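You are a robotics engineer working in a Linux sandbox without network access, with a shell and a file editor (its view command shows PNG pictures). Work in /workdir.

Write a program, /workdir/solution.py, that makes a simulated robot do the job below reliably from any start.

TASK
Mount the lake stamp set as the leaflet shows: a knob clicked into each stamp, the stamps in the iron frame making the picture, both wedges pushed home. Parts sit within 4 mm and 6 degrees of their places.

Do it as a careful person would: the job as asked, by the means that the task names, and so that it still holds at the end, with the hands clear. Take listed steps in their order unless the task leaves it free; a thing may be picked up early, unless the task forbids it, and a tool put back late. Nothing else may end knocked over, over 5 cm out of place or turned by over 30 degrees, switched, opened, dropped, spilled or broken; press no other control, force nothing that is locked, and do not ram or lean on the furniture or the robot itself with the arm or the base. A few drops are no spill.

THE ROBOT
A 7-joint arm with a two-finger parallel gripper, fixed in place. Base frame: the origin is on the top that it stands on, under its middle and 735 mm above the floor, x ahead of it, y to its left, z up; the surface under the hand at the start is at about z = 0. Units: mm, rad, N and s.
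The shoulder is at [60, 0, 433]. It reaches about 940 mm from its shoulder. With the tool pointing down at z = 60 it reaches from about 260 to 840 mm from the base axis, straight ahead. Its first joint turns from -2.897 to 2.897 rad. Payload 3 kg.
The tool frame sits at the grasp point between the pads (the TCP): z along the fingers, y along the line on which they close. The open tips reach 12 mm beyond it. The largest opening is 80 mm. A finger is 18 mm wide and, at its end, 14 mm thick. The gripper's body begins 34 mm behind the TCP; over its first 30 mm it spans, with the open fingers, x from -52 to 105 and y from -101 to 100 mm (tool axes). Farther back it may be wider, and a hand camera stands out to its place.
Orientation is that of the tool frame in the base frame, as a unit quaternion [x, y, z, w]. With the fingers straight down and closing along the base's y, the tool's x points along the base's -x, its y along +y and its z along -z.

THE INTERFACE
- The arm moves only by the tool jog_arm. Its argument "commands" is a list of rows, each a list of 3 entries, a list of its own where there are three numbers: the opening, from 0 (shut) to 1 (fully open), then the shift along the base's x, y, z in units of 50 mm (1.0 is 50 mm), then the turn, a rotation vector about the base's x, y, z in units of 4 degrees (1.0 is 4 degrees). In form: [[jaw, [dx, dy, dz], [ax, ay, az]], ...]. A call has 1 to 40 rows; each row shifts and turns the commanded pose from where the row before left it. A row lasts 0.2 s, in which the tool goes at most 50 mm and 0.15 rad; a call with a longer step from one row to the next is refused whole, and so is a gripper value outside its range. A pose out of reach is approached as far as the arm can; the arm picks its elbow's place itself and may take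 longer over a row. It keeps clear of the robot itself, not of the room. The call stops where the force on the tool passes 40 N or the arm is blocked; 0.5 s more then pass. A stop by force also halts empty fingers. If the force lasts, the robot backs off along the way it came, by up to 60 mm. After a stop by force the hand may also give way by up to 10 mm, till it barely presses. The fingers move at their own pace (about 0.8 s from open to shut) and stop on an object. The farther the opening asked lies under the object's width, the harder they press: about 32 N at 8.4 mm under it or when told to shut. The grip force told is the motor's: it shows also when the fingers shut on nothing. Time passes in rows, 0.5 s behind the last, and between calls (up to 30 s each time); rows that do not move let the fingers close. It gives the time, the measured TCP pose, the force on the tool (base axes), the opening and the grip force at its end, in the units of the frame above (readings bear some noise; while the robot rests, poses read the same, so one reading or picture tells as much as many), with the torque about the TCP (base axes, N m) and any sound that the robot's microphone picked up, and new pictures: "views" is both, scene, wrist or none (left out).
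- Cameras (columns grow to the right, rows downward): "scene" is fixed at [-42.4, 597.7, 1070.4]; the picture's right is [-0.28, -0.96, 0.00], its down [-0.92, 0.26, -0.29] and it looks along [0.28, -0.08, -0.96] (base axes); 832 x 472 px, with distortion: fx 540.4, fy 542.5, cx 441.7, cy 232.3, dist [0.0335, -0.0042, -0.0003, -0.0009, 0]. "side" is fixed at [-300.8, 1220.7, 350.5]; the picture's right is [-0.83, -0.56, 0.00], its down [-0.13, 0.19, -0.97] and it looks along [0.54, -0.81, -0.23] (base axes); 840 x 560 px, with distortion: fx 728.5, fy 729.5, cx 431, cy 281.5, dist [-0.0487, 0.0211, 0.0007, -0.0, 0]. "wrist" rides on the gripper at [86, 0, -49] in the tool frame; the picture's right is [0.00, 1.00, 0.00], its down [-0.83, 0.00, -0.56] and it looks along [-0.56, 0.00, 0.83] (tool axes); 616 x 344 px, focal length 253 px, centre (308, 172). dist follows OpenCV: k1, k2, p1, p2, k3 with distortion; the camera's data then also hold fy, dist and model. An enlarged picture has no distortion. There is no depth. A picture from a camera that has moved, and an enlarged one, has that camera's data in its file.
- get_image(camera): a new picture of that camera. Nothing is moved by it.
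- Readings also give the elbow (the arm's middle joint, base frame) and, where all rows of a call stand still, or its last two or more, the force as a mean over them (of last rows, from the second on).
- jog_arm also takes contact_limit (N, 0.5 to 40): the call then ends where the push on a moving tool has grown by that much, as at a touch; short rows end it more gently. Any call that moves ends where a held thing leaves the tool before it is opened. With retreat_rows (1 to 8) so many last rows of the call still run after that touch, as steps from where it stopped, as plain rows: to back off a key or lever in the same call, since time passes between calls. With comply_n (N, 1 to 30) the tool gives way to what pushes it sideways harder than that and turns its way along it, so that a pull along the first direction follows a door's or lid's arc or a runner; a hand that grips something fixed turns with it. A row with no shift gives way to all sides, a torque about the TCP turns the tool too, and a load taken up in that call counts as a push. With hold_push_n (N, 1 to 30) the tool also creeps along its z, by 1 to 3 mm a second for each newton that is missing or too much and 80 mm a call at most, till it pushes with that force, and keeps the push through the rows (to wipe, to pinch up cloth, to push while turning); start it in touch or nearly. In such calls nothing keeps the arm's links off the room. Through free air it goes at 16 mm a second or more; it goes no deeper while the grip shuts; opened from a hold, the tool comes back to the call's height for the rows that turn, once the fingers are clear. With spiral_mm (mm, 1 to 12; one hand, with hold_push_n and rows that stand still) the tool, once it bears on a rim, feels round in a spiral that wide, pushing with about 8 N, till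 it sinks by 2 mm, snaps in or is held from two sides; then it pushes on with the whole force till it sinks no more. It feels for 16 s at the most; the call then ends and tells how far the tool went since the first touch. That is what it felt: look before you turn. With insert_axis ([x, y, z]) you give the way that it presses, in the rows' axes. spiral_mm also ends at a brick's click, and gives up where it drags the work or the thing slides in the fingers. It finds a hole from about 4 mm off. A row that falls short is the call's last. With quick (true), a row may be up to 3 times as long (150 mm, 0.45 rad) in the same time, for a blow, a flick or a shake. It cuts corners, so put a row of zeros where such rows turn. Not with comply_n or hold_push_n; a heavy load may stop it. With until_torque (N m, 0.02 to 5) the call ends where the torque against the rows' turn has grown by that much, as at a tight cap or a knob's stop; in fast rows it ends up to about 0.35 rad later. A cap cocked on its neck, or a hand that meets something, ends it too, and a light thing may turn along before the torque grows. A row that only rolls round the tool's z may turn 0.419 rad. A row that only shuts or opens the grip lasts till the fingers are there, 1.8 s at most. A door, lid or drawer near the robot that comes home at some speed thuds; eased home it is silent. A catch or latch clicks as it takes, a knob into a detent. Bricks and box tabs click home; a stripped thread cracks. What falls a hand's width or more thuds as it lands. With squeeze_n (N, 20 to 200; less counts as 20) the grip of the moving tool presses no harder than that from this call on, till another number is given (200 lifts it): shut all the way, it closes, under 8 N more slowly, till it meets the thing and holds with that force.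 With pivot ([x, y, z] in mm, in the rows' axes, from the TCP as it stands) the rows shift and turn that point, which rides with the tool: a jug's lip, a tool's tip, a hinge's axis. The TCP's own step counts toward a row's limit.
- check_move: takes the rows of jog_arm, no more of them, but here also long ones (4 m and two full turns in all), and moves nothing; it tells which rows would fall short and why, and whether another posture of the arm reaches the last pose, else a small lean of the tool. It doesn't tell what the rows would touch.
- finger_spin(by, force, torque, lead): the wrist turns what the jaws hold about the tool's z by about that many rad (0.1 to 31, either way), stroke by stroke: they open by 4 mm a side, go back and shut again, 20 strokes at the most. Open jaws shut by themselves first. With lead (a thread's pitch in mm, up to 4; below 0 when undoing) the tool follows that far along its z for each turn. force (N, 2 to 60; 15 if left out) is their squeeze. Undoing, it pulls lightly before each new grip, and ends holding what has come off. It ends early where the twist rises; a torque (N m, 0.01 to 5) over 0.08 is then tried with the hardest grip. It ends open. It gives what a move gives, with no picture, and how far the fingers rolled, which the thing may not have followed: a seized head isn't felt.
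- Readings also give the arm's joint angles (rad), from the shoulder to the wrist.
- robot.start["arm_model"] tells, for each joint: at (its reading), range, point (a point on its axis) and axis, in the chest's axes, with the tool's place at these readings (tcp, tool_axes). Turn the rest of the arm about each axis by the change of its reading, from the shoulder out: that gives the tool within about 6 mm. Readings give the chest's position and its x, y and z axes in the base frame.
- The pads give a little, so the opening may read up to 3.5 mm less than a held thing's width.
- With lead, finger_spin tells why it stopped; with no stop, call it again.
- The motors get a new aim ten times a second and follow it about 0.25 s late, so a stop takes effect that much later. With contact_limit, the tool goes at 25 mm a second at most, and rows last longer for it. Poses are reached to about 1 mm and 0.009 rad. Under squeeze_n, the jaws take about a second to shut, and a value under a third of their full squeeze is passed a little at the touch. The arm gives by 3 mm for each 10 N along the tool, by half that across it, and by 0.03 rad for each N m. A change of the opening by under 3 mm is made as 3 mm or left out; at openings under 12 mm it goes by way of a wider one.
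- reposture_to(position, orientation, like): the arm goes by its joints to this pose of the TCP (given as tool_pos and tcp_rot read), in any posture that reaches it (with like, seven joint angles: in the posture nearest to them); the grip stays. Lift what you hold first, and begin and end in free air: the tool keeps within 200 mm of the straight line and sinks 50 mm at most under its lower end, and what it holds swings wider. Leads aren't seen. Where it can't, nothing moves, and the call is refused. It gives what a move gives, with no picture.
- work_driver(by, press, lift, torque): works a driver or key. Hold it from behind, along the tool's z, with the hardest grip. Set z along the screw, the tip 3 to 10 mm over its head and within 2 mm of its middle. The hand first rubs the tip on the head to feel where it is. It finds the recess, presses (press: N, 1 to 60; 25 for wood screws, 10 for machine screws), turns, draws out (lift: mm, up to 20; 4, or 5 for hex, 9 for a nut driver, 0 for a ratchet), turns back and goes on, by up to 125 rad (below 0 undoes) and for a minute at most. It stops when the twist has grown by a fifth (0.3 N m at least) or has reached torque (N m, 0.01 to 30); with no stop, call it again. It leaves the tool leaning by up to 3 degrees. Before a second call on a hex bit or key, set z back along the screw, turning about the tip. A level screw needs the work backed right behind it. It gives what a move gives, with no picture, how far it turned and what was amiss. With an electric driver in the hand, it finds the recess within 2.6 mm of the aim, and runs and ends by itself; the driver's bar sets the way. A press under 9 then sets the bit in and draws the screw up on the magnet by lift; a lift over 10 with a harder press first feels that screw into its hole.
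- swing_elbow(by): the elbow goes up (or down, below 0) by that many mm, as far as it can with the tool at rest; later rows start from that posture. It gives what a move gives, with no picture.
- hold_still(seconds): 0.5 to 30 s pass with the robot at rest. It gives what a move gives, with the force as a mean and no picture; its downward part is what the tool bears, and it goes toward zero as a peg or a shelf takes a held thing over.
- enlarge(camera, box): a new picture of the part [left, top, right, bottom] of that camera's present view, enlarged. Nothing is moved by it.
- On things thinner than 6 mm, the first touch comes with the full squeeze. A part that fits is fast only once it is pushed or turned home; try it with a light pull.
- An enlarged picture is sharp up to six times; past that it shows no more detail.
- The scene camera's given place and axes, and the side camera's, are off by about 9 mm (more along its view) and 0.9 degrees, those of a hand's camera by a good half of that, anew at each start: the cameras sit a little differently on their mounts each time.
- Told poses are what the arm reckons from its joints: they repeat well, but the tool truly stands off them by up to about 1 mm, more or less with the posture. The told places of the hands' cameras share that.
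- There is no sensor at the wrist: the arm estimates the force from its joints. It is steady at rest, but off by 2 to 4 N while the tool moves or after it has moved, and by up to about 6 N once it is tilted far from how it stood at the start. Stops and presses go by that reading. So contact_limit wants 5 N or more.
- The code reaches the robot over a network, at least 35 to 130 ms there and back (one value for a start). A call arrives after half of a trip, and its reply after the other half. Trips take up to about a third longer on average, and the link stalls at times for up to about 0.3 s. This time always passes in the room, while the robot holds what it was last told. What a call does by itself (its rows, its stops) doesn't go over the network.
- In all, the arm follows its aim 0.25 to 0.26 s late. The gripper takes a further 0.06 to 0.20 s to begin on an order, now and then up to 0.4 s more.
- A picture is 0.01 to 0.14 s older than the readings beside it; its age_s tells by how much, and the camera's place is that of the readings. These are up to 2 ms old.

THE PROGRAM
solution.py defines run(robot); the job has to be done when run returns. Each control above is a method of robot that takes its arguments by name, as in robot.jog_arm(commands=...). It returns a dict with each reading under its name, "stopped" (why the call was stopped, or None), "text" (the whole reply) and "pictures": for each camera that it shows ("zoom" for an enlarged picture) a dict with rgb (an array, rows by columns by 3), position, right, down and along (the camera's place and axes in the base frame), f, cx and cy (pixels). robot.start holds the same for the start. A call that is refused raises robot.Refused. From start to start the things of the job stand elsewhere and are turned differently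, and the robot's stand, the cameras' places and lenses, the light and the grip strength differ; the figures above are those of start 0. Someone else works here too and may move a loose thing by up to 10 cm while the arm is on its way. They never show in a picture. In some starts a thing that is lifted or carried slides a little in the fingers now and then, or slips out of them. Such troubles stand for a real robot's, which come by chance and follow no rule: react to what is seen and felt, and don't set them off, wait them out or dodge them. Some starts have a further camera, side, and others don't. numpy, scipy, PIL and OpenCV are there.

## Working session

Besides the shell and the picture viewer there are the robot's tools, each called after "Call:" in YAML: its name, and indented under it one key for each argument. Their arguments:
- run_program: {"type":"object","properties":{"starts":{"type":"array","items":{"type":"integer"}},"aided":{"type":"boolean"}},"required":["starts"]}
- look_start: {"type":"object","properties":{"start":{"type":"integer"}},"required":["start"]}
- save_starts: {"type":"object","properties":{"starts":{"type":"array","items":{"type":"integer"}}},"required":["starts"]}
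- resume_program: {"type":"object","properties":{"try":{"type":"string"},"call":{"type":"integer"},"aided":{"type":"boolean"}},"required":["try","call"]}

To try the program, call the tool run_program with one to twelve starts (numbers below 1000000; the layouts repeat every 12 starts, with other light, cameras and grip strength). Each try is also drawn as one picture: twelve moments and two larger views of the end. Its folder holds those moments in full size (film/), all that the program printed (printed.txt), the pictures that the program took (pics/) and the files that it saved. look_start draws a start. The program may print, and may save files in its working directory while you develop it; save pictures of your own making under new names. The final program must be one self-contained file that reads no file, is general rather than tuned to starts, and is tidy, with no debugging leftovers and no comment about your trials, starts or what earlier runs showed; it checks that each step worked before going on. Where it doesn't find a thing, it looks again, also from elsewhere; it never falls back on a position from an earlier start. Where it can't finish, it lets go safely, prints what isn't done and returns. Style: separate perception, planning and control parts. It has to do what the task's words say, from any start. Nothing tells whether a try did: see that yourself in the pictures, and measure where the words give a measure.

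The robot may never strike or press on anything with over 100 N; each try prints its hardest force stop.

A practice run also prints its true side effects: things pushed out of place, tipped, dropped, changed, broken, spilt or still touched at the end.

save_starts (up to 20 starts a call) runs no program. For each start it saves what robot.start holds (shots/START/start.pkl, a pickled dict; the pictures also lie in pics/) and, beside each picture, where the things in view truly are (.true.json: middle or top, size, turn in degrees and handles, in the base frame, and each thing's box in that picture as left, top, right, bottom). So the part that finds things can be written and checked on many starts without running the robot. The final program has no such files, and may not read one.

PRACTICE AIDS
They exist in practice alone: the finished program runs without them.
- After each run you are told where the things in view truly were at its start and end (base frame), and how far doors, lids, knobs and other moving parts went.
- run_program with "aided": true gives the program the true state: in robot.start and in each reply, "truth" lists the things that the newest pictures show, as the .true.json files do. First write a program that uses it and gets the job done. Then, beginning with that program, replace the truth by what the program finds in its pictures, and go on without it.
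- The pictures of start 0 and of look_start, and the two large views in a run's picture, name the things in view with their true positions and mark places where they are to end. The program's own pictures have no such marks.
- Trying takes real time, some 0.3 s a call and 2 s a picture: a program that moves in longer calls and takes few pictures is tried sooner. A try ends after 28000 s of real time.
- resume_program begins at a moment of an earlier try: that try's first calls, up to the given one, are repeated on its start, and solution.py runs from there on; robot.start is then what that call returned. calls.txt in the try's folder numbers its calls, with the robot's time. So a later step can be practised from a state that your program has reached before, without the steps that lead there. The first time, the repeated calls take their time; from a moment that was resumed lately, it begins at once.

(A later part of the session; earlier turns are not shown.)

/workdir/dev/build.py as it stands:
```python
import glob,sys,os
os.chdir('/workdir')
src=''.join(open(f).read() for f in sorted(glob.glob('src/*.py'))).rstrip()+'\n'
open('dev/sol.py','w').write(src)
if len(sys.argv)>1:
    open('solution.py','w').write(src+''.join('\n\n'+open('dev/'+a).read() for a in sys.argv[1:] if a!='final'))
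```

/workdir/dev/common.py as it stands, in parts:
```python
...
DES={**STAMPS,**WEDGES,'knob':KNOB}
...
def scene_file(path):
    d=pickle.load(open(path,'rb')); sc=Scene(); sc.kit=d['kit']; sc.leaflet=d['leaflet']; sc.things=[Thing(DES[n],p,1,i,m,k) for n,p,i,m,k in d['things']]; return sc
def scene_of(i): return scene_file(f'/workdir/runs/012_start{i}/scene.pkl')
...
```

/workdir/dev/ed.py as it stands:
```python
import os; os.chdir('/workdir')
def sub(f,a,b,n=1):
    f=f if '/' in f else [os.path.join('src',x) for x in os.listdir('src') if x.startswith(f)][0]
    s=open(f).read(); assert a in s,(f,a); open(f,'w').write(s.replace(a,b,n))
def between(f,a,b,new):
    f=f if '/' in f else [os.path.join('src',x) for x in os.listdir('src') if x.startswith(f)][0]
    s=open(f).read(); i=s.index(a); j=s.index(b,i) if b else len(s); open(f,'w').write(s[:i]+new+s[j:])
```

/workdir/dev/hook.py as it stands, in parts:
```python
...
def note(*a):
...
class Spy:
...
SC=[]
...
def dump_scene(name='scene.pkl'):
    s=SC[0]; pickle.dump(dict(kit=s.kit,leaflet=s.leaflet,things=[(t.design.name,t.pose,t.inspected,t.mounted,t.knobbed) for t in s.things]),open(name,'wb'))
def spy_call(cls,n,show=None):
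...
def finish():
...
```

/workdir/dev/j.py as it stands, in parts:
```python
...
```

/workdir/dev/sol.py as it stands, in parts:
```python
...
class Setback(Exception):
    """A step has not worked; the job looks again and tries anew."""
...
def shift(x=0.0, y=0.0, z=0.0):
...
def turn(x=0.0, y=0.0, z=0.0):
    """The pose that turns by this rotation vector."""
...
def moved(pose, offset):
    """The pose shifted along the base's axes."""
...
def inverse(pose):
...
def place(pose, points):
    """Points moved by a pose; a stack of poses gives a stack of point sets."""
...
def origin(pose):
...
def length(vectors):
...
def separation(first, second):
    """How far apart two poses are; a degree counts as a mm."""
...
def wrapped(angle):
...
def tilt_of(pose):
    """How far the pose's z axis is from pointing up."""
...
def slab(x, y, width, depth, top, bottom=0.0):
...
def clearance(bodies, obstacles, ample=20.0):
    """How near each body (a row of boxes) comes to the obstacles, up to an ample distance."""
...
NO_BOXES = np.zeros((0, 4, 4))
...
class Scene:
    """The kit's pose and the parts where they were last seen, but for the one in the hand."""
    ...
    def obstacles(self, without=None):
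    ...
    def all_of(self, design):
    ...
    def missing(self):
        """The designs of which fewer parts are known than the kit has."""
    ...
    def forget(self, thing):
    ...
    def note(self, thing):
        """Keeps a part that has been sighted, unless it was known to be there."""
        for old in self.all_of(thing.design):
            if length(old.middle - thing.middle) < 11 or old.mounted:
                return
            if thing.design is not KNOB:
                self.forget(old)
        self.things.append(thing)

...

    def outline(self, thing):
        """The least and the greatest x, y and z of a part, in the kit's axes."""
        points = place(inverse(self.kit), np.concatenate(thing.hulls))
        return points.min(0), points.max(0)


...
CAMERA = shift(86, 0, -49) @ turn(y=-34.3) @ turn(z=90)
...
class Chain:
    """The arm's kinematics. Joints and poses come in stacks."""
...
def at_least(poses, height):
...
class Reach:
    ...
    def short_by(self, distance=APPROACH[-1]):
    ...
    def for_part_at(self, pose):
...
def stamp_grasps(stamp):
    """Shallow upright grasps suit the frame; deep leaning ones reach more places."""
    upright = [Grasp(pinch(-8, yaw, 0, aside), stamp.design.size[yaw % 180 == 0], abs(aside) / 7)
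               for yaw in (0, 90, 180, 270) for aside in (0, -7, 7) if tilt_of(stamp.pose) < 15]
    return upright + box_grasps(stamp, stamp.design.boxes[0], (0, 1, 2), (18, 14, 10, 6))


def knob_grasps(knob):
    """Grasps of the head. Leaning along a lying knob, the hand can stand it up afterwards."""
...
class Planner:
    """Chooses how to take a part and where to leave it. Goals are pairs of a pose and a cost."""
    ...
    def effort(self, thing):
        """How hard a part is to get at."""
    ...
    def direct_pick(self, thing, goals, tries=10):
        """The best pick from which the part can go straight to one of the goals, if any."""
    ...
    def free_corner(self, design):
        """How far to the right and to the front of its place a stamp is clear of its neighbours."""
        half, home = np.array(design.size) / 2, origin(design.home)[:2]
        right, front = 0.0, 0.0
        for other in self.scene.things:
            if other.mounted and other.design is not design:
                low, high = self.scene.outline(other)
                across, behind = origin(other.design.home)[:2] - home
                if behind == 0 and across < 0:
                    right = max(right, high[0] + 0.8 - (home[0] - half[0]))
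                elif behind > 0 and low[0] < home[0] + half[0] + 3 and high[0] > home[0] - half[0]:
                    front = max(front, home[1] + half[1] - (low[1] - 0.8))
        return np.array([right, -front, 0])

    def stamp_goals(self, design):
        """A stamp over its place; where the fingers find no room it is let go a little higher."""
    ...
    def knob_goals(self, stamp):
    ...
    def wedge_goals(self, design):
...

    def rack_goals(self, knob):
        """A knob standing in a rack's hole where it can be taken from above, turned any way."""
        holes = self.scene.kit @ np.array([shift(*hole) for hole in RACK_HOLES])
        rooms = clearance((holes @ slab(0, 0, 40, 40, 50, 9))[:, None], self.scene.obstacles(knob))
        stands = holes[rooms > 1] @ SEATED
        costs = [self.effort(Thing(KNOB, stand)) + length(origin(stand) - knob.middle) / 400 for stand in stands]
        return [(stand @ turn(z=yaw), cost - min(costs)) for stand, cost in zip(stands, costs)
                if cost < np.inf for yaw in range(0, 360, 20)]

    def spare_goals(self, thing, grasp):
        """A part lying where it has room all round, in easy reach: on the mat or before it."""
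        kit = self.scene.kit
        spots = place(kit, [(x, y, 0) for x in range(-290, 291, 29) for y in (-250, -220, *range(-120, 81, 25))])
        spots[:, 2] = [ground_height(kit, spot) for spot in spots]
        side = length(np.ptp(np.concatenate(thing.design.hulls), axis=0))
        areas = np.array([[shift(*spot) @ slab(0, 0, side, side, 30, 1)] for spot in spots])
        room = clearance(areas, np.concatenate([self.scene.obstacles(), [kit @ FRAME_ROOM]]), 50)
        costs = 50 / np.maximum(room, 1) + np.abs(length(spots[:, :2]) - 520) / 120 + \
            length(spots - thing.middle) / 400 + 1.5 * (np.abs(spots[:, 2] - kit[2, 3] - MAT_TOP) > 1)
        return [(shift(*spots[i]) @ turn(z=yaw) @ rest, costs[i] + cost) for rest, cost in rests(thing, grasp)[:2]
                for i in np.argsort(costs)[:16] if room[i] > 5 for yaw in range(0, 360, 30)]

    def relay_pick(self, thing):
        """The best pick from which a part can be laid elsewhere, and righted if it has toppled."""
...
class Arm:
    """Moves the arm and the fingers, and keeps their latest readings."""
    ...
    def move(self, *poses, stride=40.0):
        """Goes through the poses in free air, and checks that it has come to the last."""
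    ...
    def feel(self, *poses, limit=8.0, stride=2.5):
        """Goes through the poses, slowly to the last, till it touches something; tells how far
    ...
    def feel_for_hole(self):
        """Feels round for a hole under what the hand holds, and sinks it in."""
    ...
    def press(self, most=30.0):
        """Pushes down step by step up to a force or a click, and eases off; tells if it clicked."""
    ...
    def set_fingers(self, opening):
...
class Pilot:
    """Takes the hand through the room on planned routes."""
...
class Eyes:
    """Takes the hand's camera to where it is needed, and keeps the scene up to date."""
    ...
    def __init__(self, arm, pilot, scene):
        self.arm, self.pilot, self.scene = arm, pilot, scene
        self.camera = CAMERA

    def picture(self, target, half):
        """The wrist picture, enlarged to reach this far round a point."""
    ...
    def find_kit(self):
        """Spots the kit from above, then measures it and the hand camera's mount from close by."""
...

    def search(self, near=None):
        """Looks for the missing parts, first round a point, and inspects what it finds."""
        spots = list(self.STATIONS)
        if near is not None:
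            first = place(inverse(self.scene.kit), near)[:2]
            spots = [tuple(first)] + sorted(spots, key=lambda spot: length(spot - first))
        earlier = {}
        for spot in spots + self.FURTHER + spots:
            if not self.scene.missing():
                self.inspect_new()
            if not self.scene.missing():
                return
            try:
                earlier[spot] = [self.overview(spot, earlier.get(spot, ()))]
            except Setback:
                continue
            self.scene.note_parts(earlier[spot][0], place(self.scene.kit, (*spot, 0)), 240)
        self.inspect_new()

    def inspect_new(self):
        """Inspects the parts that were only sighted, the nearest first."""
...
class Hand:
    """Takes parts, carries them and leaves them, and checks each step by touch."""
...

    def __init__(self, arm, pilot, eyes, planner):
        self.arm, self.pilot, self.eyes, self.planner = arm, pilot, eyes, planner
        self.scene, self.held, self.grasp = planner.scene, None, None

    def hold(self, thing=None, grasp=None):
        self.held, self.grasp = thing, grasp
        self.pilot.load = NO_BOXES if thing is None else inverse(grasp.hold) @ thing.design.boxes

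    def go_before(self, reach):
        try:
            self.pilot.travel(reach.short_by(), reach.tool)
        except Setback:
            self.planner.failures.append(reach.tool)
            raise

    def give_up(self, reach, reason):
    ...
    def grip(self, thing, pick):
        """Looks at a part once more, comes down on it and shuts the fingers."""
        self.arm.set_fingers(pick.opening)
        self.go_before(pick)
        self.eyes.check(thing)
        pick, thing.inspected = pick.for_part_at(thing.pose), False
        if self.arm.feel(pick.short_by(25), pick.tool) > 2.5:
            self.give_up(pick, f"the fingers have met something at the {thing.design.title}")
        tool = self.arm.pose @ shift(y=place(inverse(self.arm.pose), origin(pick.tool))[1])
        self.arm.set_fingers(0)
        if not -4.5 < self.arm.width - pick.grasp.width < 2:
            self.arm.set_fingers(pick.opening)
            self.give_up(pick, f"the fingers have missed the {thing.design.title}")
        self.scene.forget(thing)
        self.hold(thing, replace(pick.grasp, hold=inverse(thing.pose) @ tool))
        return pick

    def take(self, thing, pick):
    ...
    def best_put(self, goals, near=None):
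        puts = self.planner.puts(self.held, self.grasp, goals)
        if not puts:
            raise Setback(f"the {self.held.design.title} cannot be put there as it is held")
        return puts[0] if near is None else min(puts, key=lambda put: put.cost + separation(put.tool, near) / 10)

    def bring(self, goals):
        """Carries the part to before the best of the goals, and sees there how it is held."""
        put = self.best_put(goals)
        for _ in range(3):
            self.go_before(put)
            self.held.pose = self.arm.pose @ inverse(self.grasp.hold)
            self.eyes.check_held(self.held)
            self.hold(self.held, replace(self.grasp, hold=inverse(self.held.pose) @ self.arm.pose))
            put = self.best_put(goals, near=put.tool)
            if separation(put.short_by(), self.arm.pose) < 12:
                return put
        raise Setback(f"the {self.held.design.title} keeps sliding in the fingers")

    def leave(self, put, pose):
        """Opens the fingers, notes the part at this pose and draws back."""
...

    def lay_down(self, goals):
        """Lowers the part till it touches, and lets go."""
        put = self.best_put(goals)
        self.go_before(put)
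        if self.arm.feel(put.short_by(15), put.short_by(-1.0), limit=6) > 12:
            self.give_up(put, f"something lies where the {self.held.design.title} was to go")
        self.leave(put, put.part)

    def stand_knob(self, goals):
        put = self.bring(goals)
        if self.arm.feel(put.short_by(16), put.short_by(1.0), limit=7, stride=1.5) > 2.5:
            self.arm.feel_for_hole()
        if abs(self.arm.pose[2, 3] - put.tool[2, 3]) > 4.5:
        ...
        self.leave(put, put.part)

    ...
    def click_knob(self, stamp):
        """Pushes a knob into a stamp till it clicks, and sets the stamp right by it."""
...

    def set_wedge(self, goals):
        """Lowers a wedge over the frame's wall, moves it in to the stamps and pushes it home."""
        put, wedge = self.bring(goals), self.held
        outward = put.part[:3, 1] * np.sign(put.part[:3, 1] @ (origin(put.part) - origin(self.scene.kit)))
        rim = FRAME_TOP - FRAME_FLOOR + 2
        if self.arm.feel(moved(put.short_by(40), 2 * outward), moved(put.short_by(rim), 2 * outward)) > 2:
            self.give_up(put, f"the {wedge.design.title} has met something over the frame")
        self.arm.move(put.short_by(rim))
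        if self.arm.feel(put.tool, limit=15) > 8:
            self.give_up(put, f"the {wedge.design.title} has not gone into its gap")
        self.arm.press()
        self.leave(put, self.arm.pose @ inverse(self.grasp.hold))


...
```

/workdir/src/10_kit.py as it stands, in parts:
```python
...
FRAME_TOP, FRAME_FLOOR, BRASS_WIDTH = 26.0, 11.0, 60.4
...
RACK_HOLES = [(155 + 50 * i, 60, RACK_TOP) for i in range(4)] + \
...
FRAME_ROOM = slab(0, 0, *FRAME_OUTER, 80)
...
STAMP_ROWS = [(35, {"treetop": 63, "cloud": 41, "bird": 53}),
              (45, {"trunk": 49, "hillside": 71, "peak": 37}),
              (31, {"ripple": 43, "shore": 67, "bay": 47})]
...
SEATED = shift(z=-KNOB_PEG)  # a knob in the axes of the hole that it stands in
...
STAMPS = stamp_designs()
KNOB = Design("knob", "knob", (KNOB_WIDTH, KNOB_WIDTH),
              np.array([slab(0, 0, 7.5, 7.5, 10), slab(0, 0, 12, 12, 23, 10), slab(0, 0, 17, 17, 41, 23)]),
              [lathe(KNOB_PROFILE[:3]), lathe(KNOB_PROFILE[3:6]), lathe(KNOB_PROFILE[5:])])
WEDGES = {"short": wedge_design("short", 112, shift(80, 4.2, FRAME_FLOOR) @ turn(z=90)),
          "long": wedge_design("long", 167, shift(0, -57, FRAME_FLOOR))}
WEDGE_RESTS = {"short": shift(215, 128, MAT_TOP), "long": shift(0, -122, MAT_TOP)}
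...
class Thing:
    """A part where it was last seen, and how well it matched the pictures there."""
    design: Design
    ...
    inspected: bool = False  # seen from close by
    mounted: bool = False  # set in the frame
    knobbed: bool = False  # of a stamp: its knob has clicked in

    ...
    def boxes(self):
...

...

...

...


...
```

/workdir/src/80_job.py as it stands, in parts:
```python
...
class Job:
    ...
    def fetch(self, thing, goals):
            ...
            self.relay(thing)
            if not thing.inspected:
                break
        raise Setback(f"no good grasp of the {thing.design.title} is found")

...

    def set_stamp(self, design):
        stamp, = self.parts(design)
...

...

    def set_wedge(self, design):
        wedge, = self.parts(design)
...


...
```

```bash
cd /workdir; cat src/21_frame*; cat dev/why.py dev/plan.py dev/t.py
```

```text
# ======================================================================================
# Perception: the iron frame, the leaflet and the hand camera's mount
# ======================================================================================

PAD_TIP, PAD_SEAM = 9.3, 49.3


def spot_kit(view, middle=(300, 200), half=800, step=4.0):
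    """The kit's rough pose, from the grey frame between the yellow wedges, and a score for it."""
    rgb, seen, points = view.plan(np.array([*middle, FRAME_TOP]), half, step)
    grey, yellow = greyness(rgb) * seen, yellowness(rgb) * seen
    ticks = np.arange(-320, 321, step)
    grid = np.stack(np.meshgrid(ticks, ticks), -1)

    def patch(local, x, y, width, depth):
        inside = (np.abs(local - (x, y)) <= (width / 2, depth / 2)).all(-1)
        return inside.astype(np.float32)

    def contrast(local, x, y, width, depth, rim):
        core = patch(local, x, y, width, depth)
        ring = patch(local, x, y, width + 2 * rim, depth + 2 * rim) - core
        return core / core.sum() - ring / ring.sum()

    best = (-1.0, None)
    for angle in range(0, 360, 3):
        local = grid @ turn(z=angle)[:2, :2]
        wedges = sum(contrast(local, *origin(WEDGE_RESTS[name])[:2], design.size[0], 30, 25)
                     for name, design in WEDGES.items())
        score = cv2.filter2D(grey, -1, contrast(local, 0, 0, *FRAME_OUTER, 20), borderType=0)
        score += 0.7 * cv2.filter2D(yellow, -1, wedges, borderType=0)
        peak = np.unravel_index(score.argmax(), score.shape)
        if score[peak] > best[0]:
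            best = (float(score[peak]), shift(*points[peak][:2]) @ turn(z=angle))
    return best[1], best[0]


def rim_points(width, depth, y=0.0, spacing=9.0):
    """Points along a rectangle on the frame's top, and their outward normals."""
    points, normals = [], []
    for normal in ((1, 0, 0), (-1, 0, 0), (0, 1, 0), (0, -1, 0)):
        normal = np.array(normal, float)
        along = np.cross((0, 0, 1), normal)
        out, half = np.abs([normal, along]) @ (width / 2, depth / 2, 0)
        for offset in np.linspace(2.5 - half, half - 2.5, max(3, int(2 * half / spacing))):
            points.append(normal * out + along * offset + (0, y, FRAME_TOP))
            normals.append(normal)
    return np.array(points), np.array(normals)


def frame_edges(view, kit):
    """Points on the frame's edges that stand out in this view, and the way to their warm side."""
    outer, outward = rim_points(*FRAME_OUTER)
    camera = place(inverse(kit), origin(view.pose))
    wall = (FRAME_OUTER[1] - FRAME_MOUTH[1]) / 2
    brass, off_brass = rim_points(BRASS_WIDTH, wall, (wall - FRAME_OUTER[1]) / 2, 5.0)
    away = ((camera - outer) * outward).sum(1) < 0
    points, normals = np.vstack([outer[away], brass]), np.vstack([outward[away], -off_brass])
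    keep = (points[:, 1] > -71) | (np.abs(points[:, 0]) > 34)
    return points[keep], normals[keep]


def pad_edges():
    """Points on the edges of the open fingers' dark pads, and the way to their light side."""
    tip = [((9, y, PAD_TIP), (0, 0, 1)) for y in np.linspace(43, 47, 6)]
    seam = [((9, PAD_SEAM, z), (0, 1, 0)) for z in np.linspace(-3, 7, 6)]
    edges = np.array(tip + seam, float)
    return np.swapaxes(np.concatenate([edges, edges * (1, -1, 1)]), 0, 1)


def edge_offsets(image, pixels, normals, reach):
    """How far along each normal the image rises fastest, and how fast."""
    steps = np.arange(-reach, reach + 0.1, 0.125)
    along = np.column_stack([-normals[:, 1], normals[:, 0]])
    line = pixels[:, None] + steps[:, None] * normals[:, None]
    profile = np.mean([sample(image, line + k * along[:, None]) for k in range(-3, 4)], axis=0)
    slope = cv2.GaussianBlur(np.gradient(profile, axis=1), (21, 1), 4.0) * 8
    peak = slope.argmax(1)
    inside = (peak > 0) & (peak < len(steps) - 1)
    return steps[peak], slope.max(1) * inside


def best_slide(image, pixels, normals, reach):
    """The shift in the picture that lays these edge points best on rising edges."""
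    rise_y, rise_x = np.gradient(blurred(image, 2.0))
    ticks = np.arange(-reach, reach + 1, 1.5)
    slides = np.stack(np.meshgrid(ticks, ticks), -1).reshape(-1, 2)
    spots = pixels + slides[:, None]
    rise = sample(rise_x, spots) * normals[:, 0] + sample(rise_y, spots) * normals[:, 1]
    return slides[np.clip(rise, -4, 4).sum(1).argmax()]


class Edges:
    """Where a view shows the edges through some points; these lie in the plane with axis facing."""

    def __init__(self, view, image, pose, points, normals, facing, reach, slide=0.0):
        spots, pixels = place(pose, points), view.project(place(pose, points))
        along = unit(view.project(place(pose, points + np.cross(facing, normals))) - pixels)
        across = np.column_stack([-along[:, 1], along[:, 0]])
        across *= np.sign(((view.project(place(pose, points + normals)) - pixels) * across).sum(1))[:, None]
        scale = view.scale(spots)
        if slide:
            pixels = pixels + best_slide(image, pixels, across, slide * scale.mean())
        offsets, rise = edge_offsets(image, pixels, across, max(2.0, reach * scale.mean()))
        shown = view.shows(pixels, 6)
        keep = shown & (rise > 1.0)
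        self.view, self.points, self.sought = view, points[keep], shown.sum()
        self.pixels = (pixels + offsets[:, None] * across)[keep]
        self.across = (across / scale[:, None])[keep]

    def misses(self, pose, camera=None):
        """How far, in mm, the points lie off their edges with the body in this pose."""
        pixels = self.view.project(place(pose, self.points), camera)
        return ((pixels - self.pixels) * self.across).sum(1)


def fit_frame(shots, steady, kit, depth):
    """The kit's pose and the camera's pose on the tool, from pictures of the frame and the pads.

    The shots are pairs of a picture and the tool's pose; steady shows the open fingers. Depth is
    a first guess at how far the camera is off along its view. Also gives the share of edge points
    that were found in their place.
    """
    def unpack(x):
        return kit @ shift(*x[:3]) @ turn(z=x[3]), CAMERA @ nudge(x[4:])

    def misses(x):
        now_kit, camera = unpack(x)
        return np.concatenate([0.3 * x / spread] + [3 * edges.misses(np.eye(4), camera) for edges in pads]
                              + [edges.misses(now_kit, tool @ camera) for edges, tool in rims])

    x, spread = np.eye(10)[6] * depth, np.array([30, 30, 0.5, 10, 3, 3, 8, 0.4, 0.4, 0.4])
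    for stage, reach in enumerate((5.0, 4.0, 2.5, 2.5, 1.5, 1.0, 1.0)):
        slide = (45, 16, 0)[min(stage, 2)]
        now_kit, camera = unpack(x)
        rims, pads = [], []
        for picture, tool in shots:
            view = View(picture, tool @ camera)
            image = view.rgb[..., 0] - view.rgb[..., 2] * (stage < 4)
            edges = Edges(view, image, now_kit, *frame_edges(view, now_kit), (0, 0, 1), reach, slide)
            rims.append((edges, tool))
        if stage >= 3:
            view = View(steady, camera)
            pads.append(Edges(view, view.rgb.mean(-1), np.eye(4), *pad_edges(), (1, 0, 0), reach))
        fit = least_squares(misses, x, loss="soft_l1" if stage < 5 else "cauchy", f_scale=reach / 2)
        x = fit.x
    found = (np.abs(fit.fun[len(x):]) < 0.8).sum()
    return *unpack(x), found / max(40, sum(edges.sought for edges in [*pads, *dict(rims)]))


def fit_leaflet(views, kit):
    """The leaflet's pose, from its white border against the table and its own shaded sides."""
    half, along = LEAFLET_WIDTH / 2, np.linspace(0, 1, 20)[:, None]
    rim = np.vstack([(-half + 8, 0, 0) + along * (2 * half - 16, 0, 0)] +
                    [(side * half, 0, 8) + along * (0, 0, 120) for side in (-1, 1)])
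    inward = np.repeat([(0, 0, 3), (3, 0, 0), (-3, 0, 0)], len(along), axis=0)

    def contrasts(poses, view):
        tone = tones(view.rgb) * np.float32([1, 2, 2])
        spots = [view.project(place(poses, rim + k * inward)) for k in (1.6, 0.8, -0.8, -3)]
        deep, inner, outer, beyond = (sample(tone, pixels) for pixels in spots)
        step = np.minimum(length(inner - outer), length(inner - beyond)) - length(inner - deep)
        paper = ramp(inner[..., 1:].sum(-1), 0.7, 0.45) * ramp(inner[..., 0], 4.0, 4.4)
        return (np.clip(step, 0, 0.4) * paper * view.shows(spots[2])).sum(1)

    pose = kit @ shift(*origin(LEAFLET_REST))
    ahead = [shift(y=y) @ turn(z=yaw) for y in range(-12, 61, 2) for yaw in np.arange(-4, 4.1, 0.5)]
    aside = [shift(x) for x in range(-150, 151, 2)]
    for moves in (ahead, aside, ahead):
        poses = pose @ np.array(moves)
        pose = poses[sum(contrasts(poses @ LEAFLET_LEAN, view) for view in views).argmax()]
    return pose @ LEAFLET_LEAN
from common import *
def why(i,name,xy=None,sc=None):
    sc=sc or scene_of(i); pl=Planner(Chain(start(i%32)),sc); ik=inverse(sc.kit)
    t=min(sc.all_of(DES[name]),key=lambda k:length(place(ik,k.middle)[:2]-(xy or (0,0))))
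    sc.things=[t]+[o for o in sc.things if o is not t and (name!='knob' or o.design.kind=='wedge')]
    G=GRASPS[t.design.kind](t); tools=np.array([t.pose@g.hold for g in G]); ob=sc.obstacles(t)
    F=tools[:,None]@np.array([finger_boxes(g.width+3.5) for g in G]); H=tools[:,None]@HAND
    f=clearance(F,ob,1)>.7; h=clearance(H,ob,1)>.7; g=(clearance(F,sc.kit@GROUND,1)>.3)&(clearance(H,sc.kit@GROUND,1)>.3); q,s=pl.chain.solve(tools); r=np.isfinite(s)
    w=clearance(pl.chain.wrist_boxes(q),ob)>5
    print(i,name,'base',t.middle.round(),'kit',place(ik,t.middle).round(1),'tilt',tilt_of(t.pose).round(),len(G),'f',f.sum(),'h',h.sum(),'g',g.sum(),'ik',r.sum(),'w',w.sum(),'fg',(f&g).sum(),'fgh',(f&g&h).sum(),'+ik',(f&g&h&r).sum(),'+w',(f&g&h&r&w).sum(),len(pl.picks(t)))
    return t
if __name__=='__main__':
  for a in ((19,'bay'),(20,'ripple'),(22,'peak'),(20,'knob',(-250,216)),(14,'knob',(244,182)),(14,'knob',(118,163)),(21,'knob',(-358,62)),(16,'knob',(-272,91)),(22,'knob',(238,159))): why(*a)
from common import *
for i in [int(a) for a in sys.argv[1:]] or RUNS:
    sc=scene_of(i); pl=Planner(Chain(start(i)),sc); out=[]; t0=time.time()
    for _,row in STAMP_ROWS:
        for n in row:
            t=sc.all_of(STAMPS[n])[0]; g=pl.stamp_goals(t.design); d=pl.direct_pick(t,g); p=d or pl.picks(t)
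            out.append('%s:%s'%(n[:4],'D%.1f'%(origin(pl.puts(t,d.grasp,g)[0].part)[2]-31-sc.kit[2,3]) if d else 'r%.0f/%d'%(p[0].cost,len(pl.puts(t,p[0].grasp,pl.spare_goals(t)))) if p else 'NONE'))
            t.pose=sc.kit@t.design.home; t.mounted=True
        for n in row:
            o=[]
            for k in sc.all_of(KNOB):
                p=pl.picks(k); o.append((p[0].cost if p else 99,k))
            if not o: continue
            c,k=min(o,key=lambda a:a[0]); d=pl.direct_pick(k,pl.rack_goals(k))
            out.append(('D%.1f'%d.cost if d else 'r%.1f'%c)+(str(place(inverse(sc.kit),k.middle)[:2].round()) if c>7 else '')); sc.forget(k); sc.all_of(STAMPS[n])[0].knobbed=True
    print(i,' '.join(out),[len(pl.picks(sc.all_of(w)[0])) for w in WEDGES.values()],round(time.time()-t0),flush=True)
from common import *
F=fits(sys.argv[1]); ims=[]
for i in sys.argv[2:]:
    e=F[int(i)]; v=views(e)[0]; o=overlay(e,guess=True)[0]; c=v.project(Thing(DES[e['name']],e['guess']).middle); h=int(30*v.scale(origin(e['guess'])))
    cr=lambda im:cv2.resize(cv2.getRectSubPix(im.astype('u1'),(2*h,2*h),tuple(map(float,c))),(300,300))
    ims+=[cr(o),cr(np.repeat(COLOURS[DES[e['name']].kind](blurred(v.rgb,1))[...,None]*255,3,2))]
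tile(ims,4)
```

View /workdir/start0/pics/000_scene.png

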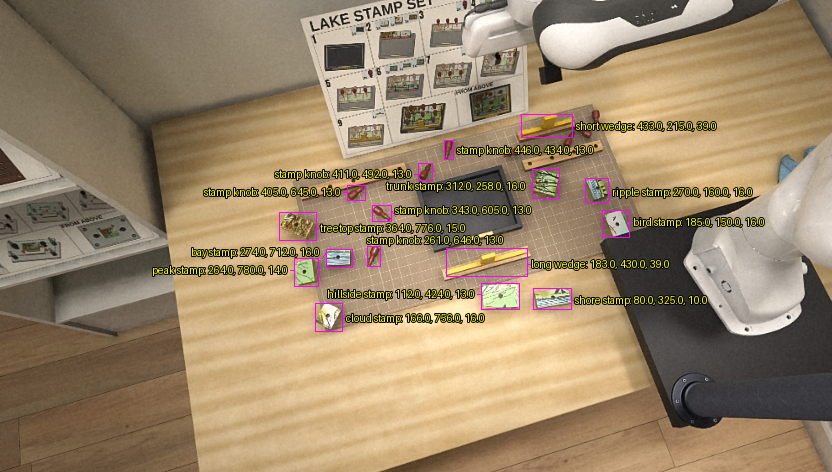

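```bash
cd /workdir/dev; cat > /tmp/e.py <<'EOF'
from ed import *
# ---- Thing: mounted derived
sub('10_','''    mounted: bool = False  # set in the frame
''','')
sub('30_','''            if length(old.middle - thing.middle) < 11 or old.mounted:''','''            if length(old.middle - thing.middle) < 11 or old.knobbed or self.is_mounted(old):''')
sub('30_','''    def outline(self, thing):''','''    def is_mounted(self, thing):
        """Whether a part is in its place. Stamps have some slack, which the wedges take out."""
        if thing.design is KNOB:
            return False
        offset, twist = self.offset(thing)
        if thing.design.kind == "wedge":
            twist[2] = wrapped(2 * twist[2]) / 2
        return length(offset[:2]) < 5.5 and abs(offset[2]) < 2 and length(twist) < 5.5

    def strays(self):
        """The parts that lie in or on the frame without being in their places."""
        room = np.array([self.kit @ FRAME_ROOM @ np.diag([0.97, 0.97, 1, 1])])
        return [thing for thing in self.things
                if not self.is_mounted(thing) and clearance(thing.boxes[None], room)[0] < -1]

    def outline(self, thing):''')
sub('44_','if other.mounted and other.design is not design:','if other.design.kind == "stamp" and other.design is not design and self.scene.is_mounted(other):')
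sub('44_','''    """Shallow upright grasps suit the frame; deep leaning ones reach more places."""
''','''    """Shallow upright grasps suit the frame; deep leaning ones reach more places."""
    if stamp.knobbed:
        return [replace(grasp, hold=SEATED @ grasp.hold) for grasp in knob_grasps(stamp.knob)]
''')
between('44_','    def rack_goals','    def spare_goals','''    def rack_goals(self, thing):
        """A knob in a rack's hole, or a wedge in its stand, where it can be taken from above."""
        kit = self.scene.kit
        if thing.design is not KNOB:
            return [(kit @ WEDGE_RESTS[thing.design.name] @ shift(z=rise) @ turn(z=yaw), rise / 2)
                    for rise in (0, 3, 6) for yaw in (0, 180)]
        holes = kit @ np.array([shift(*hole) for hole in RACK_HOLES])
        rooms = clearance((holes @ slab(0, 0, 40, 40, 50, 9))[:, None], self.scene.obstacles(thing))
        stands = holes[rooms > 1] @ SEATED
        costs = [self.effort(Thing(KNOB, stand)) + length(origin(stand) - thing.middle) / 400 for stand in stands]
        return [(stand @ shift(z=rise) @ turn(z=yaw), cost - min(costs) + rise) for stand, cost in zip(stands, costs)
                if cost < np.inf for rise in (0, 2) for yaw in range(0, 360, 20)]

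''')
between('66_','    def __init__','    def go_before','''    def __init__(self, arm, pilot, eyes, planner):
        self.arm, self.pilot, self.eyes, self.planner = arm, pilot, eyes, planner
        self.scene, self.held = planner.scene, None
        self.planned, self.grasp = None, None  # the grasp as it was meant, and as it has come out

    def hold(self, thing=None, tool=None):
        """Notes that the hand, at this pose, holds a part; or that it is empty."""
        self.held, self.pilot.load = thing, NO_BOXES
        if thing is not None:
            self.grasp = replace(self.planned, hold=inverse(thing.pose) @ tool)
            self.pilot.load = inverse(tool) @ thing.boxes

''')
sub('66_','''        self.hold(thing, replace(pick.grasp, hold=inverse(thing.pose) @ tool))
''','''        self.planned = pick.grasp
        self.hold(thing, tool)
''')
sub('66_','''        puts = self.planner.puts(self.held, self.grasp, goals)
        if not puts:
''','''        puts = self.planner.puts(self.held, self.grasp, goals)
        if not puts and separation(self.planned.hold, self.grasp.hold) < 6:
            puts = [replace(put, grasp=self.grasp).for_part_at(put.part)
                    for put in self.planner.puts(self.held, self.planned, goals)]
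        if not puts:
''')
sub('66_','''            self.hold(self.held, replace(self.grasp, hold=inverse(self.held.pose) @ self.arm.pose))
''','''            self.hold(self.held, self.arm.pose)
''')
sub('66_','''    def lay_down(self, goals):
        """Lowers the part till it touches, and lets go."""
        put = self.best_put(goals)
''','''    def lay_down(self):
        """Lowers the part on a free spot till it touches, and lets go."""
        put = self.best_put(self.planner.spare_goals(self.held, self.grasp))
''')
between('66_','    def stand_knob','    def set_stamp','''    def stand(self):
        """Stands a knob in a rack, or a wedge in its stand."""
        put = self.bring(self.planner.rack_goals(self.held))
        if self.arm.feel(put.short_by(16), put.short_by(1.0), limit=7, stride=1.5) > 2.5:
            self.arm.feel_for_hole()
        if abs(self.arm.pose[2, 3] - put.tool[2, 3]) > 4.5:
            self.give_up(put, f"the {self.held.design.title} has missed its rack")
        self.leave(put, put.part)

''')
between('66_','    def set_wedge','','''    def set_wedge(self, goals):
        """Lowers a wedge over the frame's wall, shoves the stamps in with it and pushes it home."""
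        put, wedge = self.bring(goals), self.held
        outward = put.part[:3, 1] * np.sign(put.part[:3, 1] @ (origin(put.part) - origin(self.scene.kit)))
        rim = FRAME_TOP - FRAME_FLOOR + 2
        if self.arm.feel(moved(put.short_by(35), 7 * outward), moved(put.short_by(rim), 7 * outward)) > 2:
            self.give_up(put, f"the {wedge.design.title} has met something over the frame")
        self.arm.feel(moved(put.short_by(rim), -1.0 * outward), limit=6, stride=1.5)
        if self.arm.feel(put.short_by(rim), put.tool, limit=15, stride=1.5) > 8:
            self.give_up(put, f"the {wedge.design.title} has not gone into its gap")
        self.arm.press()
        self.leave(put, self.arm.pose @ inverse(self.grasp.hold))
''')
open('src/80_job.py','w').write('''

# ======================================================================================
# The job
# ======================================================================================

class Job:
    """Works on the first step of the leaflet that is not done, until none is left."""

    PATIENCE = 14  # actions in a row that may pass without a further step being done

    def __init__(self, robot):
        chain, self.scene, self.arm = Chain(robot.start), Scene(), Arm(robot)
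        self.pilot, self.planner = Pilot(self.arm, chain, self.scene), Planner(chain, self.scene)
        self.eyes = Eyes(self.arm, self.pilot, self.scene)
        self.hand = Hand(self.arm, self.pilot, self.eyes, self.planner)

    def open_steps(self):
        """The steps that are not done, in order: a name, the action and the design that it is for."""
        mounted = [thing.design for thing in self.scene.things if self.scene.is_mounted(thing)]
        knobbed = [thing.design for thing in self.scene.things if thing.knobbed]
        steps = []
        for _, row in STAMP_ROWS:
            stamps = [STAMPS[name] for name in row]
            steps += [(stamp.title, self.set_stamp, stamp) for stamp in stamps if stamp not in mounted]
            steps += [(f"{stamp.name} knob", self.fit_knob, stamp) for stamp in stamps if stamp not in knobbed]
        return steps + [(wedge.title, self.set_wedge, wedge) for wedge in WEDGES.values() if wedge not in mounted]

    def run(self):
        fewest, idle = np.inf, 0
        while (steps := self.open_steps()) and idle < self.PATIENCE:
            fewest, idle = (len(steps), 0) if len(steps) < fewest else (fewest, idle + 1)
            self.attempt(steps[0][0], self.advance)
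        self.attempt("clearing the hand", self.withdraw)
        left = ", ".join(name for name, _, _ in self.open_steps())
        print(f"Not done: {left}." if left else "The stamp set is mounted.")

    def attempt(self, name, action):
        try:
            action()
        except Setback as setback:
            print(f"{name}: {setback}")

    def advance(self):
        """Brings the scene up to date, does one action, and looks at what has come of it."""
        if self.scene.leaflet is None:
            self.eyes.find_kit()
        self.free_hand()
        self.eyes.update()
        for _, action, design in self.open_steps()[:1]:
            strays = [thing for thing in self.scene.strays() if thing.design is not design]
            self.relay(min(strays, key=self.planner.effort)) if strays else action(design)
        self.eyes.inspect_new()

    def free_hand(self):
        """Puts down what the hand still holds."""
        if self.hand.held is None:
            return
        self.arm.set_fingers(0)
        if self.arm.width < 4:
            return self.hand.hold()
        if self.hand.held.design.kind != "stamp" and tilt_of(self.arm.pose @ inverse(self.hand.grasp.hold)) < 20:
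            self.attempt("putting back", self.hand.stand)
        if self.hand.held is not None:
            self.hand.lay_down()

    def withdraw(self):
        self.free_hand()
        self.arm.move(at_least(self.arm.pose, 200))

    def part(self, design):
        """The part of a design that is easiest to get at."""
        if not self.scene.all_of(design):
            self.eyes.search()
        if not self.scene.all_of(design):
            raise Setback(f"no {design.title} is in sight")
        return min(self.scene.all_of(design), key=self.planner.effort)

    def relay(self, thing):
        """Lays a part where it has room all round."""
        pick = self.planner.relay_pick(thing)
        if pick is None:
            raise Setback(f"the hand cannot get at the {thing.design.title}")
        self.hand.take(thing, pick)
        self.hand.lay_down()

    def fetch(self, thing, goals):
        """Takes a part if it can go straight to one of the goals; else moves it, and tells so."""
        pick = self.planner.direct_pick(thing, goals)
        self.hand.take(thing, pick) if pick else self.relay(thing)
        return pick is not None

    def set_stamp(self, design):
        stamp, goals = self.part(design), self.planner.stamp_goals(design)
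        if self.fetch(stamp, goals):
            self.hand.set_stamp(goals)

    def upright(self, design):
        """A knob or a wedge that stands so that it can be taken from above, if that is reached."""
        thing = self.part(design)
        if tilt_of(thing.pose) > 20:
            if not self.fetch(thing, self.planner.rack_goals(thing)):
                return None
            self.hand.stand()
        return thing

    def fit_knob(self, design):
        stamp, knob = self.part(design), self.upright(KNOB)
        if knob and self.fetch(knob, self.planner.knob_goals(stamp)):
            self.hand.click_knob(stamp)

    def set_wedge(self, design):
        wedge, goals = self.upright(design), self.planner.wedge_goals(design)
        if wedge and self.fetch(wedge, goals):
            self.hand.set_wedge(goals)


def run(robot):
    Job(robot).run()
''')
sub('64_','''        self.camera = CAMERA

''','''        self.camera, self.unfound = CAMERA, []

''')
sub('64_','''    def search(self, near=None):
        """Looks for the missing parts, first round a point, and inspects what it finds."""
        spots = list(self.STATIONS)
        if near is not None:
            first = place(inverse(self.scene.kit), near)[:2]
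            spots = [tuple(first)] + sorted(spots, key=lambda spot: length(spot - first))
''','''    def update(self):
        """Inspects what is in doubt, and searches if more is missing than was left unfound."""
        self.inspect_new()
        if self.scene.missing() != self.unfound:
            self.search()
        self.unfound = self.scene.missing()

    def search(self):
        """Looks for the missing parts, first round the hand, and inspects what it finds."""
        first = place(inverse(self.scene.kit), origin(self.arm.pose))[:2]
        spots = [tuple(first)] + sorted(self.STATIONS, key=lambda spot: length(spot - first))
''')
sub('64_','''        if not thing.inspected:
            self.scene.forget(thing)
''','''        if not (thing.inspected or thing.knobbed):
            self.scene.forget(thing)
''')
sub('dev/hook.py','t.inspected,t.mounted,t.knobbed','t.inspected,t.knobbed')
sub('dev/common.py','Thing(DES[n],p,1,i,m,k) for n,p,i,m,k in','Thing(DES[n],p,1,i,k[-1]) for n,p,i,*k in')
open('dev/j.py','w').write('''for _c,_n in ((Hand,'grip'),(Arm,'feel_for_hole'),(Hand,'lay_down'),(Hand,'stand'),(Hand,'set_stamp'),(Hand,'click_knob'),(Hand,'set_wedge'),(Job,'relay'),(Eyes,'overview'),(Pilot,'change_posture'),(Pilot,'draw_out'),(Arm,'raise_elbow')): spy_call(_c,_n)
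spy_call(Arm,'feel',lambda s,r:'%.1f f %s w %.1f'%(r,s.force,s.width))
spy_call(Arm,'press',lambda s,r:'%s z %.1f f %s'%(r,s.pose[2,3]-SC[0].kit[2,3],s.force))
_p=Job.attempt
def _attempt(s,name,step):
    note('=====',name); r=_p(s,name,step)
    return r
Job.attempt=_attempt
_u=Eyes.update
def _update(s):
    _u(s); STATE['u']=STATE.get('u',0)+1; dump_scene('scene%d.pkl'%STATE['u']); note('scene',STATE['u'])
Eyes.update=_update
_print=print
def print(*a):
    note('PRINT',*a); _print(STATE['calls'],str(a[0])[:70])
    if 'in sight' in a[0] or 'cannot get at' in a[0]: raise KeyboardInterrupt
def run(robot):
    try: Job(Spy(robot)).run()
    except KeyboardInterrupt: pass
    finally:
        s=SC[0]
        for t in s.things:
            if s.is_mounted(t): note('final',t.design.name,*s.offset(t))
        finish()
''')
EOF
python3 /tmp/e.py 2>&1 || (cp /tmp/e.py ./_e.py; python3 _e.py); cd /workdir; python3 dev/build.py hook.py j.py; python3 -c "
import sys; sys.path.insert(0,'dev'); import sol"
```

```text
Traceback (most recent call last):
  File "/tmp/e.py", line 1, in <module>
    from ed import *
ModuleNotFoundError: No module named 'ed'
```

Call:
run_program:
  starts: [1,2,3,16]
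  aided: true

```text
start 1: the program ran to its end; ended at 1986 s after 1091 calls; force stops 0; side effects: none; picture: runs/022_start1/film.png
truly, at the start (base frame, mm): treetop stamp middle [430.0, 483.0, 16.0], turned 144.0 degrees; cloud stamp middle [124.0, 682.0, 13.0], turned -172.0 degrees; bird stamp middle [185.0, 150.0, 16.0], turned -180.0 degrees; trunk stamp middle [296.0, 241.0, 16.0], turned 150.0 degrees; hillside stamp middle [136.0, 590.0, 16.0], turned -101.0 degrees; peak stamp middle [325.0, 654.0, 16.0], turned 78.0 degrees; ripple stamp middle [270.0, 160.0, 16.0], turned -180.0 degrees; shore stamp middle [144.0, 272.0, 16.0], turned 93.0 degrees; bay stamp middle [348.0, 573.0, 16.0], turned 29.0 degrees; short wedge middle [433.0, 215.0, 39.0], turned -90.0 degrees; long wedge middle [183.0, 430.0, 39.0], turned -90.0 degrees; stamp knob middle [395.0, 690.0, 13.0], turned -60.0 degrees; stamp knob middle [314.0, 704.0, 13.0], turned -146.0 degrees; stamp knob middle [276.0, 569.0, 13.0], turned 18.0 degrees; stamp knob middle [353.0, 771.0, 12.0], turned 3.0 degrees; stamp knob middle [402.0, 626.0, 13.0], turned 120.0 degrees
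truly, at the end (base frame, mm): treetop stamp middle [349.0, 483.0, 21.0], turned -89.0 degrees; cloud stamp middle [350.0, 428.0, 21.0], turned -90.0 degrees; bird stamp middle [350.0, 380.0, 21.0], turned -90.0 degrees; trunk stamp middle [309.0, 490.0, 21.0], turned -90.0 degrees; hillside stamp middle [308.0, 430.0, 21.0], turned -90.0 degrees; peak stamp middle [308.0, 375.0, 21.0], turned -90.0 degrees; ripple stamp middle [267.0, 492.0, 21.0], turned -89.0 degrees; shore stamp middle [267.0, 436.0, 21.0], turned -90.0 degrees; bay stamp middle [266.0, 377.0, 21.0], turned -91.0 degrees; short wedge middle [433.0, 215.0, 39.0], turned -90.0 degrees; long wedge middle [184.0, 430.0, 39.0], turned -90.0 degrees; stamp knob middle [400.0, 688.0, 14.0], turned -44.0 degrees; stamp knob middle [309.0, 490.0, 42.0], turned -151.0 degrees; stamp knob middle [349.0, 483.0, 42.0], turned -16.0 degrees; stamp knob middle [308.0, 430.0, 42.0], turned -104.0 degrees; stamp knob middle [308.0, 375.0, 42.0], turned 73.0 degrees
379 cloud knob: the part has slipped out of the fingers
649 peak knob: the fingers have missed the knob
803 ripple knob: the fingers have met something at the knob
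1091 Not done: ripple knob, shore knob, bay knob, short wedge, long wedge.

start 2: the program ran to its end; ended at 1518 s after 888 calls; force stops 0; side effects: none; picture: runs/022_start2/film.png
truly, at the start (base frame, mm): treetop stamp middle [333.0, 681.0, 15.0], turned 132.0 degrees; cloud stamp middle [244.0, 600.0, 16.0], turned 6.0 degrees; bird stamp middle [185.0, 50.0, 16.0], turned -180.0 degrees; trunk stamp middle [268.0, 145.0, 16.0], turned -126.0 degrees; hillside stamp middle [119.0, 484.0, 14.0], turned 52.0 degrees; peak stamp middle [339.0, 537.0, 16.0], turned 119.0 degrees; ripple stamp middle [270.0, 60.0, 16.0], turned -180.0 degrees; shore stamp middle [186.0, 200.0, 16.0], turned 174.0 degrees; bay stamp middle [261.0, 529.0, 16.0], turned 15.0 degrees; short wedge middle [433.0, 115.0, 39.0], turned -90.0 degrees; long wedge middle [183.0, 330.0, 39.0], turned -90.0 degrees; stamp knob middle [312.0, 612.0, 13.0], turned 45.0 degrees; stamp knob middle [456.0, 630.0, 13.0], turned 134.0 degrees; stamp knob middle [434.0, 302.0, 13.0], turned 45.0 degrees; stamp knob middle [455.0, 521.0, 13.0], turned 141.0 degrees; stamp knob middle [365.0, 603.0, 13.0], turned 136.0 degrees
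truly, at the end (base frame, mm): treetop stamp middle [349.0, 383.0, 21.0], turned -90.0 degrees; cloud stamp middle [348.0, 330.0, 21.0], turned -89.0 degrees; bird stamp middle [349.0, 282.0, 21.0], turned -90.0 degrees; trunk stamp middle [308.0, 390.0, 21.0], turned -90.0 degrees; hillside stamp middle [307.0, 330.0, 21.0], turned -89.0 degrees; peak stamp middle [307.0, 273.0, 21.0], turned -90.0 degrees; ripple stamp middle [270.0, 60.0, 16.0], turned -180.0 degrees; shore stamp middle [186.0, 200.0, 16.0], turned 174.0 degrees; bay stamp middle [261.0, 529.0, 16.0], turned 15.0 degrees; short wedge middle [433.0, 115.0, 39.0], turned -90.0 degrees; long wedge middle [183.0, 330.0, 39.0], turned -90.0 degrees; stamp knob middle [308.0, 390.0, 42.0], turned 85.0 degrees; stamp knob middle [456.0, 630.0, 14.0], turned 133.0 degrees; stamp knob middle [349.0, 282.0, 42.0], turned -165.0 degrees; stamp knob middle [359.0, 502.0, 13.0], turned 120.0 degrees; stamp knob middle [348.0, 330.0, 42.0], turned -134.0 degrees
246 bird stamp: the arm finds no way there
255 bird stamp: the fingers have missed the bird stamp
888 Not done: peak knob, ripple stamp, shore stamp, bay stamp, ripple knob

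start 3: the program ran to its end; ended at 2536 s after 1323 calls; force stops 0; side effects: none; picture: runs/022_start3/film.png
truly, at the start (base frame, mm): treetop stamp middle [294.0, 716.0, 16.0], turned -8.0 degrees; cloud stamp middle [174.0, 775.0, 15.0], turned -12.0 degrees; bird stamp middle [185.0, 150.0, 16.0], turned 180.0 degrees; trunk stamp middle [270.0, 260.0, 16.0], turned -82.0 degrees; hillside stamp middle [118.0, 453.0, 13.0], turned 83.0 degrees; peak stamp middle [265.0, 615.0, 16.0], turned -176.0 degrees; ripple stamp middle [270.0, 160.0, 16.0], turned 180.0 degrees; shore stamp middle [46.0, 247.0, 10.0], turned 73.0 degrees; bay stamp middle [435.0, 481.0, 16.0], turned -103.0 degrees; short wedge middle [433.0, 215.0, 39.0], turned -90.0 degrees; long wedge middle [183.0, 430.0, 39.0], turned -90.0 degrees; stamp knob middle [456.0, 581.0, 13.0], turned -47.0 degrees; stamp knob middle [361.0, 747.0, 13.0], turned 161.0 degrees; stamp knob middle [343.0, 548.0, 13.0], turned 10.0 degrees; stamp knob middle [401.0, 640.0, 13.0], turned -62.0 degrees; stamp knob middle [343.0, 595.0, 13.0], turned -168.0 degrees
truly, at the end (base frame, mm): treetop stamp middle [346.0, 483.0, 21.0], turned -89.0 degrees; cloud stamp middle [346.0, 430.0, 21.0], turned -90.0 degrees; bird stamp middle [346.0, 382.0, 21.0], turned -90.0 degrees; trunk stamp middle [305.0, 490.0, 21.0], turned -89.0 degrees; hillside stamp middle [306.0, 429.0, 21.0], turned -90.0 degrees; peak stamp middle [303.0, 374.0, 21.0], turned -89.0 degrees; ripple stamp middle [267.0, 493.0, 21.0], turned -89.0 degrees; shore stamp middle [267.0, 437.0, 21.0], turned -90.0 degrees; bay stamp middle [265.0, 378.0, 21.0], turned -90.0 degrees; short wedge middle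 [432.0, 217.0, 39.0], turned -89.0 degrees; long wedge middle [179.0, 428.0, 39.0], turned -89.0 degrees; stamp knob middle [303.0, 374.0, 42.0], turned 47.0 degrees; stamp knob middle [346.0, 483.0, 42.0], turned -165.0 degrees; stamp knob middle [346.0, 382.0, 42.0], turned 149.0 degrees; stamp knob middle [267.0, 437.0, 42.0], turned -147.0 degrees; stamp knob middle [305.0, 490.0, 42.0], turned -106.0 degrees
211 treetop stamp: the part has slipped out of the fingers
525 peak stamp: the part has slipped out of the fingers
607 hillside knob: something lies where the knob was to go
611 hillside knob: the part has slipped out of the fingers
666 peak knob: the fingers have missed the knob
686 peak knob: something lies where the knob was to go
693 peak knob: something lies where the knob was to go
720 peak knob: the knob has missed its rack
727 putting back: the knob has missed its rack
754 peak knob: the knob has missed its rack
841 shore stamp: the part has slipped out of the fingers
862 shore stamp: the part has slipped out of the fingers
927 ripple knob: the fingers have missed the knob
972 shore knob: the knob is not where it was
996 shore knob: the knob has missed its rack
1040 bay knob: the fingers have missed the knob
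1055 bay knob: the fingers have missed the knob
1091 bay knob: the part has slipped out of the fingers
1211 bay knob: the part has slipped out of the fingers
1323 Not done: bay knob, short wedge, long wedge.

start 16: the program ran to its end; ended at 1777 s after 964 calls; force stops 0; side effects: none; picture: runs/022_start16/film.png
truly, at the start (base frame, mm): treetop stamp middle [215.0, 755.0, 16.0], turned -90.0 degrees; cloud stamp middle [69.0, 761.0, 13.0], turned 123.0 degrees; bird stamp middle [152.0, 279.0, 16.0], turned -16.0 degrees; trunk stamp middle [389.0, 147.0, 16.0], turned -103.0 degrees; hillside stamp middle [155.0, 634.0, 16.0], turned -86.0 degrees; peak stamp middle [300.0, 691.0, 16.0], turned 12.0 degrees; ripple stamp middle [220.0, 210.0, 16.0], turned -180.0 degrees; shore stamp middle [71.0, 298.0, 14.0], turned -54.0 degrees; bay stamp middle [275.0, 791.0, 16.0], turned -71.0 degrees; short wedge middle [383.0, 265.0, 39.0], turned -90.0 degrees; long wedge middle [133.0, 480.0, 39.0], turned -90.0 degrees; stamp knob middle [236.0, 692.0, 13.0], turned -100.0 degrees; stamp knob middle [261.0, 597.0, 13.0], turned 18.0 degrees; stamp knob middle [346.0, 752.0, 13.0], turned -85.0 degrees; stamp knob middle [365.0, 532.0, 13.0], turned -68.0 degrees; stamp knob middle [351.0, 708.0, 13.0], turned -49.0 degrees
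truly, at the end (base frame, mm): treetop stamp middle [298.0, 534.0, 21.0], turned -90.0 degrees; cloud stamp middle [299.0, 479.0, 21.0], turned -90.0 degrees; bird stamp middle [299.0, 432.0, 21.0], turned -90.0 degrees; trunk stamp middle [255.0, 540.0, 21.0], turned -90.0 degrees; hillside stamp middle [257.0, 480.0, 21.0], turned -90.0 degrees; peak stamp middle [257.0, 425.0, 21.0], turned -90.0 degrees; ripple stamp middle [217.0, 542.0, 21.0], turned -90.0 degrees; shore stamp middle [215.0, 485.0, 21.0], turned -91.0 degrees; bay stamp middle [218.0, 427.0, 21.0], turned -90.0 degrees; short wedge middle [383.0, 265.0, 39.0], turned -90.0 degrees; long wedge middle [133.0, 480.0, 39.0], turned -90.0 degrees; stamp knob middle [298.0, 534.0, 42.0], turned -45.0 degrees; stamp knob middle [299.0, 479.0, 42.0], turned -16.0 degrees; stamp knob middle [346.0, 752.0, 13.0], turned -85.0 degrees; stamp knob middle [255.0, 540.0, 42.0], turned 15.0 degrees; stamp knob middle [351.0, 708.0, 13.0], turned -49.0 degrees
760 ripple knob: the knob is not where it was
775 ripple knob: the knob is not where it was
790 ripple knob: the knob is not where it was
805 ripple knob: the knob is not where it was
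819 ripple knob: the knob is not where it was
834 ripple knob: the knob is not where it was
848 ripple knob: the knob is not where it was
863 ripple knob: the knob is not where it was
877 ripple knob: the knob is not where it was
891 ripple knob: the knob is not where it was
906 ripple knob: the knob is not where it was
920 ripple knob: the knob is not where it was
934 ripple knob: the knob is not where it was
948 ripple knob: the knob is not where it was
963 ripple knob: the knob is not where it was
964 Not done: ripple knob, shore knob, bay knob, short wedge, long wedge.
```

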